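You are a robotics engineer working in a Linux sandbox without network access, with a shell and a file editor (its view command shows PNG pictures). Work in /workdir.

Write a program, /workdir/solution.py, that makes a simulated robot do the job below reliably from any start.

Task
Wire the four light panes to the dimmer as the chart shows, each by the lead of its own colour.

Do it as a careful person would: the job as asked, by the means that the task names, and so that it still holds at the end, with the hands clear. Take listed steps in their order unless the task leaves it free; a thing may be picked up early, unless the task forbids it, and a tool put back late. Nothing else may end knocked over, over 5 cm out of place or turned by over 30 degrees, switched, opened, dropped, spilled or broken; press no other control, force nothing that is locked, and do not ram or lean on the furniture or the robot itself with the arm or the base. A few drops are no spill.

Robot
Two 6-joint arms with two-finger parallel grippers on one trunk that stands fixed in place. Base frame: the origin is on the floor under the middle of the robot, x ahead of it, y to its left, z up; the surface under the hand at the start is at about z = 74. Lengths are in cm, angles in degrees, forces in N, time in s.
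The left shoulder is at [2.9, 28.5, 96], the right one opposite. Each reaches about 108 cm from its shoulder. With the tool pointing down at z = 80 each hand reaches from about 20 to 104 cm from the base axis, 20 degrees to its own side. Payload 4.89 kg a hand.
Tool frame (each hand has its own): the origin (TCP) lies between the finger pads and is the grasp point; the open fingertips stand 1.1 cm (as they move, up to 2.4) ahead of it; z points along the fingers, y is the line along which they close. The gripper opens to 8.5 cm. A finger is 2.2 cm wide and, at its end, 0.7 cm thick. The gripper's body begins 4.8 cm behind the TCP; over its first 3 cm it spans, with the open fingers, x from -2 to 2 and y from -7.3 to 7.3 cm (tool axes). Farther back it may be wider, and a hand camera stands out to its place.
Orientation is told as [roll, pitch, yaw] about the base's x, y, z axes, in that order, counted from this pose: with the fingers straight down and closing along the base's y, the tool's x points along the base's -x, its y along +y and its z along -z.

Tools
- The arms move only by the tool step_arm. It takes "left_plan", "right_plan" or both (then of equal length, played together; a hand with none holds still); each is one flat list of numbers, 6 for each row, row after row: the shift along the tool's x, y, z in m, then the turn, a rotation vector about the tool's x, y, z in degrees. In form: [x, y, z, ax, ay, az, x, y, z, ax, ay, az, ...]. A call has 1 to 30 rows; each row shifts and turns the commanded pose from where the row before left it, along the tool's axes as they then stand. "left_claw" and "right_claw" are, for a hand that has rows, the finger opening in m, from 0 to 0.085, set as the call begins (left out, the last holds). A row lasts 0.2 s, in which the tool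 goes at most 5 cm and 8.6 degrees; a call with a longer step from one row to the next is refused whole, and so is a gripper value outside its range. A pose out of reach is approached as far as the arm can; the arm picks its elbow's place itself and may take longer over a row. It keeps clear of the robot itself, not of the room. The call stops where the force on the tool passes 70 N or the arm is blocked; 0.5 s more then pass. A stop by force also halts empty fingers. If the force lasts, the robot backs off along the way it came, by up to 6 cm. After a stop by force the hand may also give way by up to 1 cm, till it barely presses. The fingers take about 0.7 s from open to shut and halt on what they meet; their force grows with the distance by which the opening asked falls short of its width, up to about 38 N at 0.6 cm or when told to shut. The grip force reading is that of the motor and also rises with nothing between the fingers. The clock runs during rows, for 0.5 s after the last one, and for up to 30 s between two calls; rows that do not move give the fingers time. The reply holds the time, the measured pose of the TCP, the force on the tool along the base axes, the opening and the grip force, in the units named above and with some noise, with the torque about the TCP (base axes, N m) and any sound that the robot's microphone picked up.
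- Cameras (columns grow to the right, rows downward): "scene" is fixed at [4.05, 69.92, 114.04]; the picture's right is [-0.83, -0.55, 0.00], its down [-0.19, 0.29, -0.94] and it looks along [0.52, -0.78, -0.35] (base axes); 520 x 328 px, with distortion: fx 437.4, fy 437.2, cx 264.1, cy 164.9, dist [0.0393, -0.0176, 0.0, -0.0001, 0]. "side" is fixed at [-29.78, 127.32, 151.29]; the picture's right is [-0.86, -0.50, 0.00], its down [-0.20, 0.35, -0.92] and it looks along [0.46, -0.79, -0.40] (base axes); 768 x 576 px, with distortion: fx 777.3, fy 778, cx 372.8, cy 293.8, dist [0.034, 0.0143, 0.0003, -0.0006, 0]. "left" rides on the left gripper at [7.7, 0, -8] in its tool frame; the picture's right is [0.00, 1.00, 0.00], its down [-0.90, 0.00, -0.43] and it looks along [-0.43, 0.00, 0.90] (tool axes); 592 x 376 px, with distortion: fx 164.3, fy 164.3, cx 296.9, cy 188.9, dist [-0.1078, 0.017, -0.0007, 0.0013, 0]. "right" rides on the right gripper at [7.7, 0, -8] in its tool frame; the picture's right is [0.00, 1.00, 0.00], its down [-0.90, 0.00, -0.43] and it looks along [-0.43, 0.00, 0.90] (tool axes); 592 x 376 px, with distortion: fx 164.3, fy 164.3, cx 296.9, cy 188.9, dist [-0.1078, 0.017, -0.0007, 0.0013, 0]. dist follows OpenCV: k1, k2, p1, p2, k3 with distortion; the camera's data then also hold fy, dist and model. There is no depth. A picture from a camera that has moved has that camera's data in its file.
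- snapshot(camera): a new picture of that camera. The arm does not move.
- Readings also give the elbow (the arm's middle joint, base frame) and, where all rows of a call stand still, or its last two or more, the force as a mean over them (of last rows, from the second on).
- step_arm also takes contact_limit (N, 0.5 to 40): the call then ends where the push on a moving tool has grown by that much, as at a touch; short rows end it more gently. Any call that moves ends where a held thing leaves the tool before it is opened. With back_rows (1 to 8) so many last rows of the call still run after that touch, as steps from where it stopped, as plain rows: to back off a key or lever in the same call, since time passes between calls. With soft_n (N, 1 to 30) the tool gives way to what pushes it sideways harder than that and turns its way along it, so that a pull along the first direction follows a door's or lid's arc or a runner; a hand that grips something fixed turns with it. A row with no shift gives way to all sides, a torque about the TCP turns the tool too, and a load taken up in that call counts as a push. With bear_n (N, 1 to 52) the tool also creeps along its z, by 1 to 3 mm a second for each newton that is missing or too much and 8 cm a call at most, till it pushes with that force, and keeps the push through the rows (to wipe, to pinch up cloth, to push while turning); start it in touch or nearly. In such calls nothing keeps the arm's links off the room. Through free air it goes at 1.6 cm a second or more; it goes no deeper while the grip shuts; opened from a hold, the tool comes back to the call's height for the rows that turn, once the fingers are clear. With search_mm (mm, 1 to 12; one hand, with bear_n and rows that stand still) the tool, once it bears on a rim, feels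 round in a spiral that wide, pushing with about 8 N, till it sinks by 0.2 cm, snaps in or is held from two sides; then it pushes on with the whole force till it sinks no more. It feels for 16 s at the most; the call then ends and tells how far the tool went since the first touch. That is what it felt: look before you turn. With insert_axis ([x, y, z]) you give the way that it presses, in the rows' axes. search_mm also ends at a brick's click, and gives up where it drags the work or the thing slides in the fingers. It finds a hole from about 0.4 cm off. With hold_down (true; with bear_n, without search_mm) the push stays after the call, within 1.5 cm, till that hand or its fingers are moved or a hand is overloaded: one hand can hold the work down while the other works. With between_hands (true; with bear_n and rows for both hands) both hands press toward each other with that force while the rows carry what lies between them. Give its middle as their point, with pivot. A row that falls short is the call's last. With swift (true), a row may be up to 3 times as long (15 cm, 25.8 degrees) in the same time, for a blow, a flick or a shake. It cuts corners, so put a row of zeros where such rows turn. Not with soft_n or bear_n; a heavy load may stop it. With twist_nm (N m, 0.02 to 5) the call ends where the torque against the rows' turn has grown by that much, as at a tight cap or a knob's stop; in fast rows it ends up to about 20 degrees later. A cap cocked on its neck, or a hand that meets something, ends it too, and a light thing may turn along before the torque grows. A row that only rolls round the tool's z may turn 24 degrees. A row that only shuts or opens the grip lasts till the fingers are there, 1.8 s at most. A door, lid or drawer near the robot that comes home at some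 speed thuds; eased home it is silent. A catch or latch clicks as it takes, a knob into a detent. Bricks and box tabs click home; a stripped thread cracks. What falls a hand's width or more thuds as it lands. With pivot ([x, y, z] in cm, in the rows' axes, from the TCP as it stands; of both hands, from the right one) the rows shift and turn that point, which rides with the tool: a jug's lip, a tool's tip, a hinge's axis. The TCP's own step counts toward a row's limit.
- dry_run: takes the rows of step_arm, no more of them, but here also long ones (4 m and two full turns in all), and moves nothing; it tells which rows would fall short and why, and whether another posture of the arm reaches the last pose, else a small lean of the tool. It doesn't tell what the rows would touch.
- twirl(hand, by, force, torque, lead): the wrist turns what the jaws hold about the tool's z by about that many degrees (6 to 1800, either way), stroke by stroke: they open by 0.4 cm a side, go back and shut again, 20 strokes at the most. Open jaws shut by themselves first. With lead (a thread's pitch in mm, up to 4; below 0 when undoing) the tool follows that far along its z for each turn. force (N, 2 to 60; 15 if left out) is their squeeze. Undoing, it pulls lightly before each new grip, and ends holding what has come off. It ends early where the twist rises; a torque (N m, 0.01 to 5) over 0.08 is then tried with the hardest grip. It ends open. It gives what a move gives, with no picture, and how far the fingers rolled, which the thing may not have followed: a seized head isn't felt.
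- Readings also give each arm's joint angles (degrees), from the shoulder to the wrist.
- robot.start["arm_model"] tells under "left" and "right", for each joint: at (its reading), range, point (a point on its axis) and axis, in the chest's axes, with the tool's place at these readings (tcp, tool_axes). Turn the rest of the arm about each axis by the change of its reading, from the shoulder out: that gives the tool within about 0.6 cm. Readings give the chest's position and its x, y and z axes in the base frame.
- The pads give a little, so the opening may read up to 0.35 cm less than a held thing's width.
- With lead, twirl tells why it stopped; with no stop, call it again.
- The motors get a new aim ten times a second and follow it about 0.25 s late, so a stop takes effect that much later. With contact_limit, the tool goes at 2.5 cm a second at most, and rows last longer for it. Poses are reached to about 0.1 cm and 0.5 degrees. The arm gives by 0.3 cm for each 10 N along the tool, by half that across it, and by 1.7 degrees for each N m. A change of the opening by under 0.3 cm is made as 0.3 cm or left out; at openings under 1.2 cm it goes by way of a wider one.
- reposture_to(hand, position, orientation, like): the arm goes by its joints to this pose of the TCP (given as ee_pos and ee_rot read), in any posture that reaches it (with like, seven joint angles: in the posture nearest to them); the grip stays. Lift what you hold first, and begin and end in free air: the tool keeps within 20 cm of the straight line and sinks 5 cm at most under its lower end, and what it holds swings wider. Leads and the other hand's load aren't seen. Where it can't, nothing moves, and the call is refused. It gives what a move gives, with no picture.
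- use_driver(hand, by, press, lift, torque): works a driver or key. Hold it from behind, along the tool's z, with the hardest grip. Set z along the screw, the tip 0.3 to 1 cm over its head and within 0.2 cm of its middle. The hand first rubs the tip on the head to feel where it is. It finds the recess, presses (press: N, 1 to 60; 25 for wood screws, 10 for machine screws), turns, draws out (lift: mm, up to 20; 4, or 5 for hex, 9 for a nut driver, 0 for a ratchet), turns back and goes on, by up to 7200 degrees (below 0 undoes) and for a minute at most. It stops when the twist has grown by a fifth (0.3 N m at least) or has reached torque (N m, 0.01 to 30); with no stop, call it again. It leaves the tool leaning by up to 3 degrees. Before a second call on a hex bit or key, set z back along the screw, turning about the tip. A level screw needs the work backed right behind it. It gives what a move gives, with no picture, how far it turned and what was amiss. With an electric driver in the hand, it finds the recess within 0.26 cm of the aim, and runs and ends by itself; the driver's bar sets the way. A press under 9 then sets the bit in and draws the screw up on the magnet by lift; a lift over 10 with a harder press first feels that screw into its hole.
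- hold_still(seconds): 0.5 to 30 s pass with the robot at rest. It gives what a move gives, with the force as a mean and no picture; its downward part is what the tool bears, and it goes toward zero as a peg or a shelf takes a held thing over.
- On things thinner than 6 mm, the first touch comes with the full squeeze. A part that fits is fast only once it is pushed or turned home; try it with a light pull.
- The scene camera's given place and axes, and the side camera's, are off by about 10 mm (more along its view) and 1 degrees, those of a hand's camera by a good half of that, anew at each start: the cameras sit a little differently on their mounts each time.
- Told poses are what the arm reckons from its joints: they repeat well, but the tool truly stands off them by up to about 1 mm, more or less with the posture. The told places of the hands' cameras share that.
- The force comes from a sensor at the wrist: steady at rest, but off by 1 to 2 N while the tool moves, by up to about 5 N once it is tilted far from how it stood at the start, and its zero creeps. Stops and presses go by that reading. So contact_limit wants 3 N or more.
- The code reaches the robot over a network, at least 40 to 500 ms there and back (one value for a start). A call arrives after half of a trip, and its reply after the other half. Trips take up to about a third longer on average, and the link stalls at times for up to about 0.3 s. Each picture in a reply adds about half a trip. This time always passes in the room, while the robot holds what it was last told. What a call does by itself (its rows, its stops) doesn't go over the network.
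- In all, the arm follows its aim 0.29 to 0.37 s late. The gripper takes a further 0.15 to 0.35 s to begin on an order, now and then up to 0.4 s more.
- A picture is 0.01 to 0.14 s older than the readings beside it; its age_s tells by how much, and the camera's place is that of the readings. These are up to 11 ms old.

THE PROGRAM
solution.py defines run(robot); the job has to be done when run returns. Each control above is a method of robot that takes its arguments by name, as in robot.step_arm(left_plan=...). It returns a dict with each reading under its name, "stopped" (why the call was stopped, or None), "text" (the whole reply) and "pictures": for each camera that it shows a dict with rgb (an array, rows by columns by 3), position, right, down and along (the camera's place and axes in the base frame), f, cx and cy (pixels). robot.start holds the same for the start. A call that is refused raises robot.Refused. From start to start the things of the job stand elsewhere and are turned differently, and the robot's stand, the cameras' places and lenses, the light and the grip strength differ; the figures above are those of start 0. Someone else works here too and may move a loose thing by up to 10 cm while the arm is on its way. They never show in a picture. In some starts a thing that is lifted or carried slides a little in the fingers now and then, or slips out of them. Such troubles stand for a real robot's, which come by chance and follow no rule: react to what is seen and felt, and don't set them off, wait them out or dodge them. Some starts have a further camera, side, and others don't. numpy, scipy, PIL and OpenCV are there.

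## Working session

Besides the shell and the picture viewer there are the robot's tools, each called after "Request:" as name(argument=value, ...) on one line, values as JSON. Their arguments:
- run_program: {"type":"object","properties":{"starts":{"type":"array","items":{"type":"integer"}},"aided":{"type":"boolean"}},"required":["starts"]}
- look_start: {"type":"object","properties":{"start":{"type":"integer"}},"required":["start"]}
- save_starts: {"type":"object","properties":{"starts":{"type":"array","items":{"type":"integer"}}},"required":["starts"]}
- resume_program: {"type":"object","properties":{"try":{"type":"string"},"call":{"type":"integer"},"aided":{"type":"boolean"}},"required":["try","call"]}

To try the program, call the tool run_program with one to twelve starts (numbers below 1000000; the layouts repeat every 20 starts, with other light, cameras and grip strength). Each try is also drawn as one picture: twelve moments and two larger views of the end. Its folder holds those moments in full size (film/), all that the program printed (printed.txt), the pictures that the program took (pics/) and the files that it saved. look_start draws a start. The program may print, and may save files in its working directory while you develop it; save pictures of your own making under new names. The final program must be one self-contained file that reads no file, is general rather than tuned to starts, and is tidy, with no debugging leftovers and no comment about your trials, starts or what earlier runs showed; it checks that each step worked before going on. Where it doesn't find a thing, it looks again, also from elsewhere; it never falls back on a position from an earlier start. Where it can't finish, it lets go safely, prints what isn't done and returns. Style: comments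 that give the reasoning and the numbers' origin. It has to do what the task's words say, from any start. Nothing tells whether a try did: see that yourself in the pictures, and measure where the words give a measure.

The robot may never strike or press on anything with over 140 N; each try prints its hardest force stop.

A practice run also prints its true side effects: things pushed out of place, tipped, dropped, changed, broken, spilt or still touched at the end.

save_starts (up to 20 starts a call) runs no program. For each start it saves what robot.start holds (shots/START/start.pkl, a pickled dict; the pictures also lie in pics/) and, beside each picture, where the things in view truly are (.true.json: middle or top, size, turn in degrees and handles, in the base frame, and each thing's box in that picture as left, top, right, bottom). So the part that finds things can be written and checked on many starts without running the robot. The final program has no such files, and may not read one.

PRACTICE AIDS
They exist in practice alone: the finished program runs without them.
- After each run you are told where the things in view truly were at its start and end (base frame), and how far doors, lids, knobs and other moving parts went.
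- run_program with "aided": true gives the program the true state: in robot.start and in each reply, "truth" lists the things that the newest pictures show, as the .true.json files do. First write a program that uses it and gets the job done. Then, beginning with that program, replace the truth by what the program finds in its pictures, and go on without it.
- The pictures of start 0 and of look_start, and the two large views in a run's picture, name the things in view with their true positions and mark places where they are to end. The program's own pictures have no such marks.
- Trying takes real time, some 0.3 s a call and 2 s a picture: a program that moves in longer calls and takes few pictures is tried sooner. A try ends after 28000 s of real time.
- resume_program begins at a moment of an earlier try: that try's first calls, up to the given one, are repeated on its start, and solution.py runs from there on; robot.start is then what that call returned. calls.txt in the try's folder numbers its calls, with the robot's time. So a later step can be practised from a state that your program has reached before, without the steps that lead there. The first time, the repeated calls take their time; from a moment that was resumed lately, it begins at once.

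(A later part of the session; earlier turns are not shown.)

Request:
run_program(starts=[231,232,233,235,236,237,238,239,220,226,228,234])

```text
start 231: the program ran to its end; ended at 1006 s after 478 calls; force stops 0; side effects: none; picture: runs/047_start231/film.png
truly, at the start (base frame, cm): green lead middle [45.2, -20.3, 74.2]; green plug middle [39.6, -6.9, 74.6], turned -115.0 degrees; green plug middle [44.3, -5.7, 74.5], turned 27.0 degrees; amber lead middle [38.1, 22.2, 74.3]; amber plug middle [32.1, 8.6, 74.5], turned 163.0 degrees; amber plug middle [36.6, 8.0, 74.5], turned -10.0 degrees; red lead middle [41.7, 24.8, 74.4]; red plug middle [42.9, 10.6, 74.5], turned 4.0 degrees; red plug middle [48.2, 11.5, 74.5], turned 15.0 degrees; blue lead middle [39.6, -13.1, 74.3]; blue plug middle [29.4, -2.7, 74.5], turned -147.0 degrees; blue plug middle [33.2, 0.0, 74.5], turned -147.0 degrees; red and blue screen middle [55.6, -30.8, 83.9], turned -112.0 degrees; green and amber screen middle [59.4, 18.4, 83.9], turned -93.0 degrees; brass thumb nut middle [60.5, 35.0, 74.7], turned 90.0 degrees; wiring chart middle [78.3, -5.4, 91.3], turned -106.0 degrees
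truly, at the end (base frame, cm): green lead middle [49.8, 4.8, 77.1]; green plug middle [54.0, 23.8, 78.2], turned -92.0 degrees; green plug middle [54.0, -3.0, 78.2], turned 83.0 degrees; amber lead middle [46.1, 4.7, 77.1]; amber plug middle [54.2, -12.1, 78.2], turned 90.0 degrees; amber plug middle [53.5, 13.6, 78.2], turned -92.0 degrees; red lead middle [42.2, -6.8, 75.6]; red plug middle [52.1, -23.9, 78.2], turned 71.0 degrees; red plug middle [53.8, 1.7, 78.2], turned -90.0 degrees; blue lead middle [47.0, -16.2, 76.3]; blue plug middle [54.0, -7.5, 78.2], turned -90.0 degrees; blue plug middle [48.5, -33.4, 78.2], turned -110.0 degrees; red and blue screen middle [55.6, -30.8, 83.9], turned -112.0 degrees
All four panes are wired as the chart shows.
calls 478 real 1045

start 232: the program ran to its end; ended at 1241 s after 512 calls; force stops 0; side effects: none; picture: runs/047_start232/film.png
truly, at the start (base frame, cm): green lead middle [48.4, -16.2, 74.2]; green plug middle [43.3, -3.5, 74.5], turned -164.0 degrees; green plug middle [47.6, -1.4, 74.5], turned 27.0 degrees; amber lead middle [32.8, 23.1, 74.2]; amber plug middle [27.7, 9.5, 74.5], turned 2.0 degrees; amber plug middle [32.4, 8.6, 74.5], turned -6.0 degrees; red lead middle [43.3, 29.5, 74.2]; red plug middle [43.7, 14.9, 74.5], turned 25.0 degrees; red plug middle [48.4, 15.8, 74.5], turned 17.0 degrees; blue lead middle [37.0, -18.2, 74.2]; blue plug middle [31.9, -4.6, 74.5], turned 163.0 degrees; blue plug middle [36.6, -3.7, 74.5], turned 15.0 degrees; red and blue screen middle [56.7, -24.3, 83.9], turned -101.0 degrees; green and amber screen middle [59.4, 23.9, 83.9], turned -82.0 degrees; brass thumb nut middle [60.5, 40.0, 74.7], turned 90.0 degrees; brass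 thumb nut middle [55.0, 43.0, 74.7], turned 90.0 degrees
truly, at the end (base frame, cm): green lead middle [42.5, 15.2, 75.6]; green plug middle [52.6, 3.2, 78.2], turned 9.0 degrees; green plug middle [53.1, 28.2, 78.2], turned 98.0 degrees; amber lead middle [40.0, 6.7, 76.0]; amber plug middle [51.5, -6.0, 78.2], turned -97.0 degrees; amber plug middle [54.5, 18.0, 78.2], turned -86.0 degrees; red lead middle [40.1, -5.5, 75.6]; red plug middle [52.1, -18.2, 78.2], turned -127.0 degrees; red plug middle [53.0, 7.7, 78.2], turned 85.0 degrees; blue lead middle [40.7, -13.5, 76.1]; blue plug middle [52.0, -1.4, 78.2], turned 82.0 degrees; blue plug middle [50.2, -28.2, 78.2], turned 77.0 degrees
All four panes are wired as the chart shows.
calls 512 real 1095

start 233: the program ran to its end; ended at 945 s after 419 calls; force stops 0; side effects: none; picture: runs/047_start233/film.png
truly, at the start (base frame, cm): green lead middle [43.0, -29.7, 74.2]; green plug middle [39.0, -15.7, 74.5], turned 152.0 degrees; green plug middle [43.8, -15.1, 74.5], turned 11.0 degrees; amber lead middle [38.8, 23.7, 74.2]; amber plug middle [37.8, 9.1, 74.5], turned 19.0 degrees; amber plug middle [42.6, 9.6, 74.5], turned 10.0 degrees; red lead middle [49.3, 20.0, 74.2]; red plug middle [46.5, 5.7, 74.5], turned 12.0 degrees; red plug middle [51.3, 5.6, 74.5], turned 4.0 degrees; blue lead middle [30.6, -21.2, 74.2]; blue plug middle [29.0, -6.8, 74.5], turned 148.0 degrees; blue plug middle [33.8, -7.0, 74.5], turned 1.0 degrees; green and amber screen middle [59.2, 13.8, 83.9], turned -87.0 degrees; red and blue screen middle [59.3, -33.1, 83.9], turned -94.0 degrees; dimmer middle [59.6, -9.8, 77.3], turned -93.0 degrees; wiring chart middle [77.3, -9.5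, 91.3], turned -95.0 degrees
truly, at the end (base frame, cm): green lead middle [41.0, 4.0, 75.8]; green plug middle [53.3, 18.5, 78.2], turned 82.0 degrees; green plug middle [54.0, -7.2, 78.2], turned -88.0 degrees; amber lead middle [41.6, -1.7, 75.9]; amber plug middle [53.6, -16.4, 78.2], turned -97.0 degrees; amber plug middle [53.9, 8.4, 78.2], turned -102.0 degrees; red lead middle [42.0, -17.6, 75.6]; red plug middle [53.9, -27.6, 78.2], turned 96.0 degrees; red plug middle [54.2, -2.6, 78.2], turned 90.0 degrees; blue lead middle [41.5, -23.6, 75.8]; blue plug middle [53.8, -11.8, 78.2], turned 86.0 degrees; blue plug middle [53.3, -37.8, 78.2], turned 86.0 degrees; grooved post middle [58.2, 48.0, 81.5], turned 0.0 degrees
All four panes are wired as the chart shows.
calls 419 real 859

start 235: the program ran to its end; ended at 1053 s after 519 calls; force stops 0; side effects: none; picture: runs/047_start235/film.png
truly, at the start (base frame, cm): green lead middle [42.7, -30.8, 74.2]; green plug middle [43.6, -16.3, 74.5], turned 132.0 degrees; green plug middle [48.2, -17.3, 74.5], turned -9.0 degrees; amber lead middle [40.5, 26.5, 74.3]; amber plug middle [31.6, 13.9, 74.5], turned -28.0 degrees; amber plug middle [34.9, 14.3, 74.5], turned 151.0 degrees; red lead middle [44.2, 20.1, 74.3]; red plug middle [41.2, 4.2, 74.5], turned 172.0 degrees; red plug middle [45.9, 7.8, 74.5], turned 168.0 degrees; blue lead middle [30.5, -27.3, 74.2]; blue plug middle [30.8, -12.8, 74.5], turned 140.0 degrees; blue plug middle [35.5, -13.7, 74.5], turned -7.0 degrees; green and amber screen middle [55.3, 24.9, 83.9], turned -79.0 degrees; wiring chart middle [77.4, -10.8, 91.3], turned -77.0 degrees; red and blue screen middle [57.3, -23.1, 83.9],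 turned -91.0 degrees; dimmer middle [58.6, 0.2, 77.3], turned -90.0 degrees
truly, at the end (base frame, cm): green lead middle [39.5, 12.9, 75.7]; green plug middle [48.6, 29.0, 78.2], turned -75.0 degrees; green plug middle [52.9, 2.6, 78.2], turned -89.0 degrees; amber lead middle [42.6, 10.6, 77.6]; amber plug middle [52.9, -6.6, 78.2], turned -89.0 degrees; amber plug middle [50.4, 18.9, 78.2], turned -80.0 degrees; red lead middle [39.7, -4.0, 75.7]; red plug middle [51.7, -17.9, 78.2], turned 99.0 degrees; red plug middle [53.0, 7.2, 78.2], turned 91.0 degrees; blue lead middle [39.5, -14.8, 75.8]; blue plug middle [52.9, -2.0, 78.2], turned 88.0 degrees; blue plug middle [51.5, -28.1, 78.2], turned 73.0 degrees
#315 take: the fingers did not get down to the plug
#441 carry: a cord holds the hand back
All four panes are wired as the chart shows.
calls 519 real 1029

start 236: the program ran to its end; ended at 1104 s after 514 calls; force stops 0; side effects: none; picture: runs/047_start236/film.png
truly, at the start (base frame, cm): green lead middle [51.4, -23.3, 74.2]; green plug middle [45.7, -10.9, 74.5], turned -168.0 degrees; green plug middle [49.8, -8.5, 74.5], turned 32.0 degrees; amber lead middle [47.0, 32.6, 74.2]; amber plug middle [47.7, 18.1, 74.5], turned 25.0 degrees; amber plug middle [52.4, 19.1, 74.5], turned 17.0 degrees; red lead middle [55.6, 13.5, 74.2]; red plug middle [49.1, 0.5, 74.5], turned 128.0 degrees; red plug middle [53.7, -0.9, 74.5], turned -8.0 degrees; blue lead middle [34.8, -21.6, 74.2]; blue plug middle [33.4, -7.1, 74.5], turned 147.0 degrees; blue plug middle [38.1, -7.4, 74.5], turned 0.0 degrees; red and blue screen middle [60.7, -22.1, 83.9], turned -80.0 degrees; wiring chart middle [79.8, 1.2, 91.3], turned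 -87.0 degrees; green and amber screen middle [65.0, 23.8, 83.9], turned -86.0 degrees; dimmer middle [63.3, 1.0, 77.3], turned -87.0 degrees
truly, at the end (base frame, cm): green lead middle [45.9, 13.7, 75.8]; green plug middle [58.7, 28.2, 78.2], turned -83.0 degrees; green plug middle [57.5, 3.1, 78.2], turned -86.0 degrees; amber lead middle [46.5, 2.8, 76.3]; amber plug middle [57.9, -6.1, 78.2], turned -94.0 degrees; amber plug middle [59.5, 18.0, 78.2], turned -127.0 degrees; red lead middle [44.2, -3.6, 76.3]; red plug middle [57.3, 7.7, 78.2], turned -88.0 degrees; red plug middle [54.2, -18.0, 78.2], turned -80.0 degrees; blue lead middle [44.3, -15.1, 76.1]; blue plug middle [57.7, -1.5, 78.2], turned 92.0 degrees; blue plug middle [55.8, -28.1, 78.2], turned 88.0 degrees
#272 carry: a cord holds the hand back
#296 carry: a cord holds the hand back
All four panes are wired as the chart shows.
calls 514 real 1092

start 237: the program ran to its end; ended at 1011 s after 489 calls; force stops 0; side effects: none; picture: runs/047_start237/film.png
truly, at the start (base frame, cm): green lead middle [48.8, -26.0, 74.2]; green plug middle [44.7, -12.0, 74.5], turned 152.0 degrees; green plug middle [49.4, -11.4, 74.5], turned 11.0 degrees; amber lead middle [33.9, 33.2, 74.2]; amber plug middle [33.5, 18.6, 74.5], turned 24.0 degrees; amber plug middle [37.9, 19.3, 74.5], turned 8.0 degrees; red lead middle [41.3, 27.0, 74.2]; red plug middle [39.2, 12.6, 74.5], turned 6.0 degrees; red plug middle [43.9, 12.7, 74.5], turned 13.0 degrees; blue lead middle [32.0, -14.6, 74.2]; blue plug middle [32.7, 0.0, 74.5], turned 139.0 degrees; blue plug middle [37.4, -1.1, 74.5], turned -9.0 degrees; red and blue screen middle [59.7, -23.8, 83.9], turned -89.0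 degrees; green and amber screen middle [59.2, 25.2, 83.9], turned -82.0 degrees; wiring chart middle [77.0, -7.1, 91.3], turned -91.0 degrees; dimmer middle [59.3, -0.4, 77.3], turned -101.0 degrees
truly, at the end (base frame, cm): green lead middle [41.4, 14.2, 75.6]; green plug middle [52.8, 29.5, 78.2], turned -77.0 degrees; green plug middle [54.1, 2.9, 78.2], turned -80.0 degrees; amber lead middle [43.1, 9.3, 76.3]; amber plug middle [52.4, -6.1, 78.2], turned 79.0 degrees; amber plug middle [54.3, 19.4, 78.2], turned -92.0 degrees; red lead middle [42.4, -5.9, 75.6]; red plug middle [53.9, -18.8, 78.2], turned 100.0 degrees; red plug middle [55.0, 7.4, 78.2], turned 81.0 degrees; blue lead middle [42.6, -14.0, 76.0]; blue plug middle [53.3, -1.6, 78.2], turned -91.0 degrees; blue plug middle [54.0, -29.0, 78.2], turned -86.0 degrees
All four panes are wired as the chart shows.
calls 489 real 1008

start 238: the program ran to its end; ended at 859 s after 432 calls; force stops 0; side effects: none; picture: runs/047_start238/film.png
truly, at the start (base frame, cm): green lead middle [39.7, -15.9, 74.5]; green plug middle [39.1, -1.6, 74.5], turned 4.0 degrees; green plug middle [43.8, -2.3, 74.5], turned -7.0 degrees; amber lead middle [31.6, 25.4, 74.3]; amber plug middle [26.6, 11.8, 74.5], turned -3.0 degrees; amber plug middle [31.3, 10.8, 74.5], turned -8.0 degrees; red lead middle [35.1, 22.7, 74.3]; red plug middle [38.3, 8.5, 74.5], turned 19.0 degrees; red plug middle [42.6, 10.3, 74.5], turned 23.0 degrees; blue lead middle [39.6, -24.8, 74.2]; blue plug middle [31.9, -12.5, 74.5], turned 54.0 degrees; blue plug middle [36.3, -10.7, 74.5], turned 26.0 degrees; red and blue screen middle [56.5, -23.9, 83.9], turned -99.0 degrees; dimmer middle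 [59.4, 0.1, 77.3], turned -100.0 degrees; green and amber screen middle [58.7, 24.2, 83.9], turned -103.0 degrees; wiring chart middle [74.8, 7.4, 91.3], turned -93.0 degrees
truly, at the end (base frame, cm): green lead middle [41.7, 17.6, 75.8]; green plug middle [54.3, 30.5, 78.2], turned 73.0 degrees; green plug middle [54.1, 3.4, 78.2], turned -96.0 degrees; amber lead middle [39.8, 8.7, 75.7]; amber plug middle [52.6, -5.7, 78.2], turned -105.0 degrees; amber plug middle [51.9, 20.6, 78.2], turned -108.0 degrees; red lead middle [40.8, -2.9, 75.7]; red plug middle [51.7, -17.9, 78.2], turned -103.0 degrees; red plug middle [54.9, 7.9, 78.2], turned 85.0 degrees; blue lead middle [39.5, -13.6, 77.1]; blue plug middle [53.4, -1.2, 78.2], turned -100.0 degrees; blue plug middle [50.1, -28.0, 78.2], turned -96.0 degrees
All four panes are wired as the chart shows.
calls 432 real 842

start 239: the program ran to its end; ended at 1671 s after 615 calls; force stops 0; side effects: none; picture: runs/047_start239/film.png
truly, at the start (base frame, cm): green lead middle [37.5, -31.9, 74.2]; green plug middle [38.9, -17.4, 74.5], turned 130.0 degrees; green plug middle [43.5, -18.6, 74.5], turned -11.0 degrees; amber lead middle [49.6, 2.8, 74.2]; amber plug middle [38.9, -7.0, 74.5], turned -34.0 degrees; amber plug middle [42.6, -9.9, 74.5], turned 141.0 degrees; red lead middle [52.7, 25.1, 74.2]; red plug middle [43.7, 13.6, 74.5], turned -23.0 degrees; red plug middle [47.9, 11.3, 74.5], turned 149.0 degrees; blue lead middle [30.0, -21.1, 74.2]; blue plug middle [28.4, -6.6, 74.5], turned 148.0 degrees; blue plug middle [33.2, -6.9, 74.5], turned 0.0 degrees; red and blue screen middle [59.2, -28.3, 83.9], turned -90.0 degrees; green and amber screen middle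 [59.0, 18.4, 84.0], turned -91.0 degrees; dimmer middle [58.8, -5.1, 77.4], turned -84.0 degrees; wiring chart middle [80.2, -8.2, 91.3], turned -108.0 degrees
truly, at the end (base frame, cm): green lead middle [40.8, 10.2, 75.7]; green plug middle [53.7, 23.6, 78.2], turned 83.0 degrees; green plug middle [52.9, -3.1, 78.2], turned -83.0 degrees; amber lead middle [44.0, -0.9, 76.7]; amber plug middle [53.5, -12.3, 78.2], turned -86.0 degrees; amber plug middle [53.3, 13.4, 78.2], turned 88.0 degrees; red lead middle [40.6, -13.2, 75.5]; red plug middle [53.4, -23.3, 78.2], turned 95.0 degrees; red plug middle [52.6, 1.5, 78.2], turned 100.0 degrees; blue lead middle [41.3, -19.1, 76.1]; blue plug middle [53.2, -7.7, 78.2], turned 92.0 degrees; blue plug middle [53.4, -33.5, 78.2], turned -86.0 degrees
#540 carry: a cord holds the hand back
All four panes are wired as the chart shows.
calls 615 real 1374

start 220: the program ran to its end; ended at 941 s after 464 calls; force stops 0; side effects: none; picture: runs/047_start220/film.png
truly, at the start (base frame, cm): green lead middle [50.3, -19.3, 74.3]; green plug middle [45.2, -5.6, 74.5], turned -157.0 degrees; green plug middle [50.0, -4.9, 74.5], turned -173.0 degrees; amber lead middle [41.4, 29.2, 74.2]; amber plug middle [34.2, 16.6, 74.5], turned -8.0 degrees; amber plug middle [38.7, 14.9, 74.5], turned -16.0 degrees; red lead middle [43.6, 16.9, 74.2]; red plug middle [41.2, 2.5, 74.5], turned 38.0 degrees; red plug middle [45.4, 4.8, 74.5], turned 40.0 degrees; blue lead middle [44.3, -23.5, 74.3]; blue plug middle [35.6, -11.8, 74.5], turned 27.0 degrees; blue plug middle [40.0, -9.7, 74.5], turned 25.0 degrees; red and blue screen middle [64.3, -23.9, 83.9], turned -85.0 degrees; green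 and amber screen middle [65.6, 23.7, 83.9], turned -90.0 degrees; dimmer middle [64.1, -0.5, 77.3], turned -91.0 degrees; brass thumb nut middle [65.5, 40.0, 74.7], turned 90.0 degrees
truly, at the end (base frame, cm): green lead middle [48.1, 11.7, 75.9]; green plug middle [59.8, 28.8, 78.2], turned 88.0 degrees; green plug middle [58.5, 1.9, 78.2], turned 88.0 degrees; amber lead middle [46.3, 6.0, 75.9]; amber plug middle [58.3, -7.3, 78.2], turned -91.0 degrees; amber plug middle [59.8, 18.6, 78.2], turned 96.0 degrees; red lead middle [48.3, -2.7, 76.7]; red plug middle [58.1, -19.3, 78.2], turned 102.0 degrees; red plug middle [58.5, 6.5, 78.2], turned 89.0 degrees; blue lead middle [48.3, -12.3, 76.1]; blue plug middle [58.5, -2.7, 78.2], turned 89.0 degrees; blue plug middle [59.0, -29.4, 78.2], turned 94.0 degrees
All four panes are wired as the chart shows.
calls 464 real 1021

start 226: the program ran to its end; ended at 1164 s after 536 calls; force stops 0; side effects: none; picture: runs/047_start226/film.png
truly, at the start (base frame, cm): green lead middle [48.5, -19.1, 74.3]; green plug middle [47.3, -5.6, 74.6], turned -109.0 degrees; green plug middle [52.1, -4.2, 74.6], turned -178.0 degrees; amber lead middle [36.8, 27.0, 74.2]; amber plug middle [34.6, 12.6, 74.5], turned 14.0 degrees; amber plug middle [39.4, 12.6, 74.5], turned 5.0 degrees; red lead middle [48.0, 26.5, 74.2]; red plug middle [45.5, 12.1, 74.5], turned 13.0 degrees; red plug middle [50.3, 12.1, 74.5], turned 5.0 degrees; blue lead middle [48.9, -7.6, 74.2]; blue plug middle [38.4, 2.5, 74.5], turned 37.0 degrees; blue plug middle [42.3, 5.4, 74.5], turned 42.0 degrees; red and blue screen middle [61.6, -23.9, 83.9], turned -98.0 degrees; green and amber screen middle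 [63.4, 24.4, 83.9], turned -103.0 degrees; dimmer middle [62.2, 0.2, 77.3], turned -95.0 degrees; brass thumb nut middle [65.5, 40.0, 74.7], turned 90.0 degrees
truly, at the end (base frame, cm): green lead middle [45.9, 18.4, 75.7]; green plug middle [59.1, 30.6, 78.2], turned -92.0 degrees; green plug middle [56.8, 3.0, 78.2], turned 84.0 degrees; amber lead middle [44.5, 5.0, 76.3]; amber plug middle [56.0, -6.1, 78.2], turned -96.0 degrees; amber plug middle [56.8, 20.7, 78.2], turned 79.0 degrees; red lead middle [44.4, -5.3, 75.7]; red plug middle [56.6, -18.1, 78.2], turned 95.0 degrees; red plug middle [57.2, 7.6, 78.2], turned 86.0 degrees; blue lead middle [43.3, -14.2, 76.4]; blue plug middle [55.3, -28.2, 78.2], turned -100.0 degrees; blue plug middle [56.3, -1.5, 78.2], turned 87.0 degrees
#376 carry: a cord holds the hand back
#398 carry: a cord holds the hand back
All four panes are wired as the chart shows.
calls 536 real 1079

start 228: the program ran to its end; ended at 1181 s after 558 calls; force stops 0; side effects: none; picture: runs/047_start228/film.png
truly, at the start (base frame, cm): green lead middle [36.8, -25.5, 74.4]; green plug middle [42.1, -12.0, 74.5], turned 156.0 degrees; green plug middle [45.9, -14.2, 74.6], turned -25.0 degrees; amber lead middle [50.8, 10.0, 74.2]; amber plug middle [41.1, -0.9, 74.5], turned -26.0 degrees; amber plug middle [45.2, -3.5, 74.5], turned -28.0 degrees; red lead middle [41.3, 28.6, 74.2]; red plug middle [40.6, 14.0, 74.5], turned 21.0 degrees; red plug middle [45.4, 14.6, 74.5], turned 12.0 degrees; blue lead middle [35.6, -26.8, 74.3]; blue plug middle [27.0, -14.8, 74.5], turned 117.0 degrees; blue plug middle [31.3, -13.1, 74.5], turned 22.0 degrees; red and blue screen middle [60.4,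 -24.5, 83.9], turned -91.0 degrees; green and amber screen middle [56.6, 24.1, 84.0], turned -77.0 degrees; wiring chart middle [78.1, -10.1, 91.3], turned -88.0 degrees; dimmer middle [59.2, -0.3, 77.3], turned -101.0 degrees
truly, at the end (base frame, cm): green lead middle [39.1, 13.3, 76.3]; green plug middle [50.0, 27.7, 78.2], turned 101.0 degrees; green plug middle [54.0, 3.0, 78.2], turned 79.0 degrees; amber lead middle [39.2, 6.0, 76.1]; amber plug middle [52.3, -6.1, 78.2], turned -101.0 degrees; amber plug middle [52.4, 17.8, 78.2], turned -114.0 degrees; red lead middle [42.9, -4.4, 75.9]; red plug middle [54.9, -19.2, 78.2], turned 92.0 degrees; red plug middle [54.8, 7.5, 78.2], turned 80.0 degrees; blue lead middle [48.8, -15.2, 76.5]; blue plug middle [53.2, -1.5, 78.2], turned -101.0 degrees; blue plug middle [54.6, -29.4, 78.2], turned -87.0 degrees
#166 take: the fingers shut to 0.0 cm, which is not the plug's width
All four panes are wired as the chart shows.
calls 558 real 1157

start 234: the program ran to its end; ended at 1011 s after 495 calls; force stops 0; side effects: none; picture: runs/047_start234/film.png
truly, at the start (base frame, cm): green lead middle [50.9, -23.6, 74.2]; green plug middle [42.8, -11.5, 74.5], turned 71.0 degrees; green plug middle [47.2, -9.5, 74.5], turned 27.0 degrees; amber lead middle [38.3, 15.4, 74.2]; amber plug middle [35.7, 1.1, 74.5], turned 12.0 degrees; amber plug middle [40.5, 1.0, 74.5], turned 4.0 degrees; red lead middle [50.5, 15.6, 74.2]; red plug middle [50.1, 1.1, 74.5], turned 27.0 degrees; red plug middle [54.9, 1.7, 74.5], turned 14.0 degrees; blue lead middle [34.0, -28.9, 74.2]; blue plug middle [32.8, -14.4, 74.5], turned 147.0 degrees; blue plug middle [37.6, -14.8, 74.5], turned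 -1.0 degrees; green and amber screen middle [65.3, 23.9, 83.9], turned -88.0 degrees; red and blue screen middle [60.3, -23.2, 84.0], turned -86.0 degrees; brass thumb nut middle [65.5, 40.0, 74.7], turned 90.0 degrees; brass thumb nut middle [60.0, 43.0, 74.7], turned 90.0 degrees
truly, at the end (base frame, cm): green lead middle [52.8, 12.3, 76.5]; green plug middle [59.4, 28.7, 78.2], turned 96.0 degrees; green plug middle [58.8, 2.0, 78.2], turned -88.0 degrees; amber lead middle [49.2, 6.0, 77.1]; amber plug middle [59.4, -7.2, 78.2], turned 97.0 degrees; amber plug middle [59.8, 18.5, 78.2], turned -104.0 degrees; red lead middle [44.0, -4.8, 75.7]; red plug middle [54.3, -18.4, 78.2], turned 97.0 degrees; red plug middle [58.5, 6.5, 78.2], turned 97.0 degrees; blue lead middle [44.5, -15.1, 75.9]; blue plug middle [59.1, -2.6, 78.2], turned 91.0 degrees; blue plug middle [54.9, -28.6, 78.2], turned 83.0 degrees
All four panes are wired as the chart shows.
calls 495 real 1016
```

View /workdir/runs/047_start239/film.png

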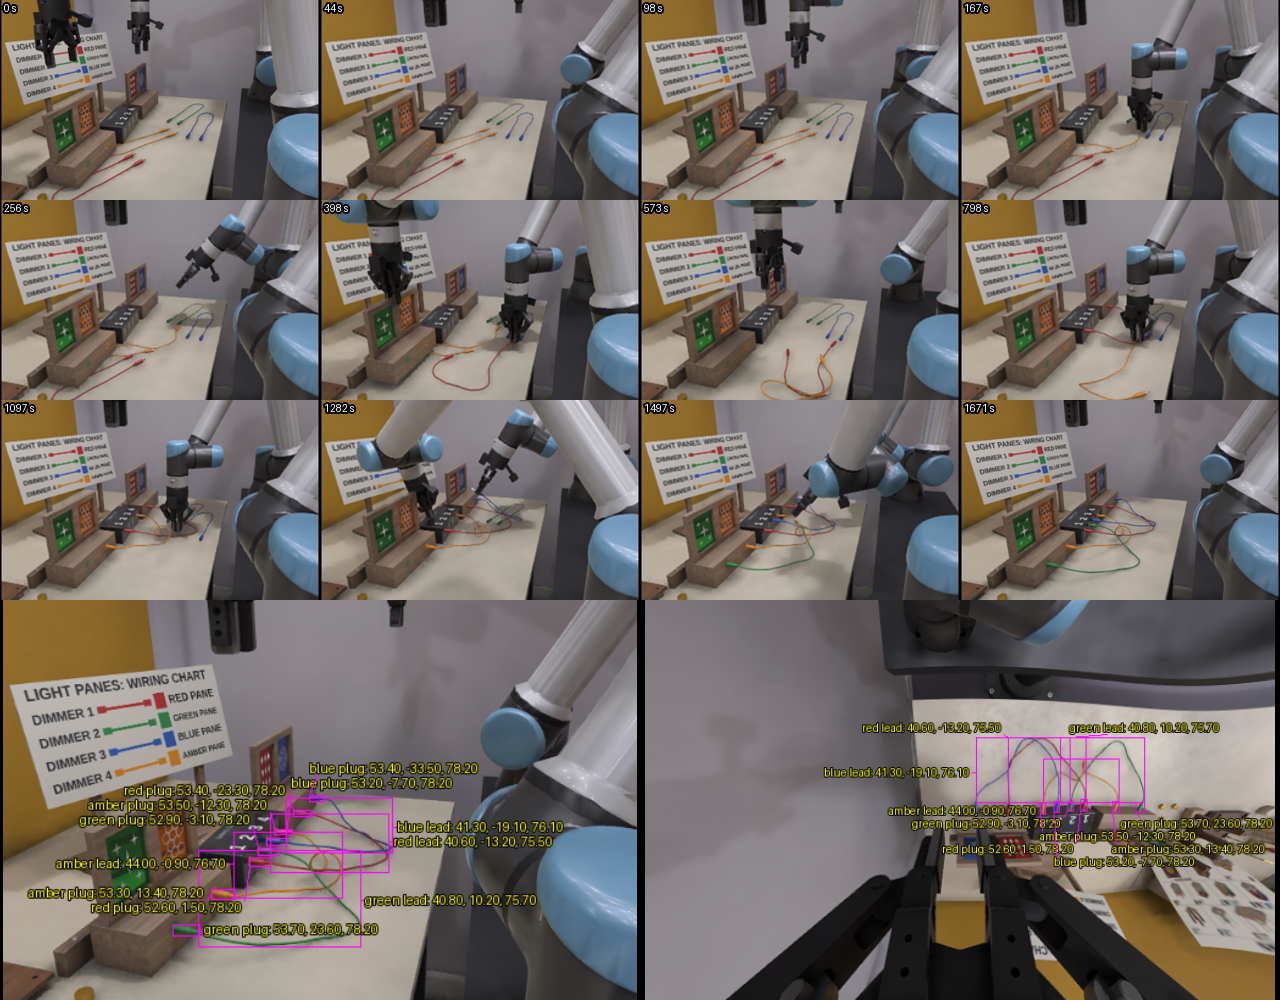

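```bash
cd /workdir && python dev/probes.py 047 | tail -40; grep -h "heard" runs/047_*/log.txt | sed 's/.*heard/heard/' | sed 's/ [lr]F\[.*//' | sort | uniq -c | sort -rn | head -20
```

```text
start220 131 white 1 roll -12.00 (0.03,0.04):0.63 (0.02,0.04):0.64 D(-0.03,-0.19):0.74 snap 12
start226 71 green 0 roll 0.00 (-0.01,0.03):0.34 (-0.00,0.02):0.91 snap 6
start228 302 red 0 roll 0.00 (-0.07,-0.17):0.88 snap 10
start228 478 white 2 roll -0.00 (-0.01,-0.03):0.02 (-0.01,0.28):-0.00 D(0.04,-0.06):-0.10 (-0.01,-0.40):0.65 snap 13
start232 240 red 0 roll 0.00 (0.11,-0.09):0.54 (0.04,0.26):0.32 D(0.02,0.01):0.12 (0.05,-0.21):0.43 (0.11,-0.03):0.77 (0.14,-0.06):1.03 snap 4
start234 96 red 0 roll 0.00 (0.03,-0.11):0.61 (-0.01,0.17):0.14 D(-0.01,-0.08):-0.05 (-0.02,-0.19):0.26 (0.04,-0.07):0.60 (0.05,-0.10):0.84 snap 5
start234 371 green 0 roll 0.00 (-0.05,-0.08):0.04 (0.08,0.21):0.04 D(-0.01,-0.13):-0.11 (0.04,-0.28):0.70 snap 12
start236 340 white 0 roll -12.00 (-0.01,-0.02):0.39 (0.07,0.30):1.14 snap 4
start237 131 white 1 roll -12.00 (-0.02,-0.00):0.80 snap 11
     96 heard: snap
```

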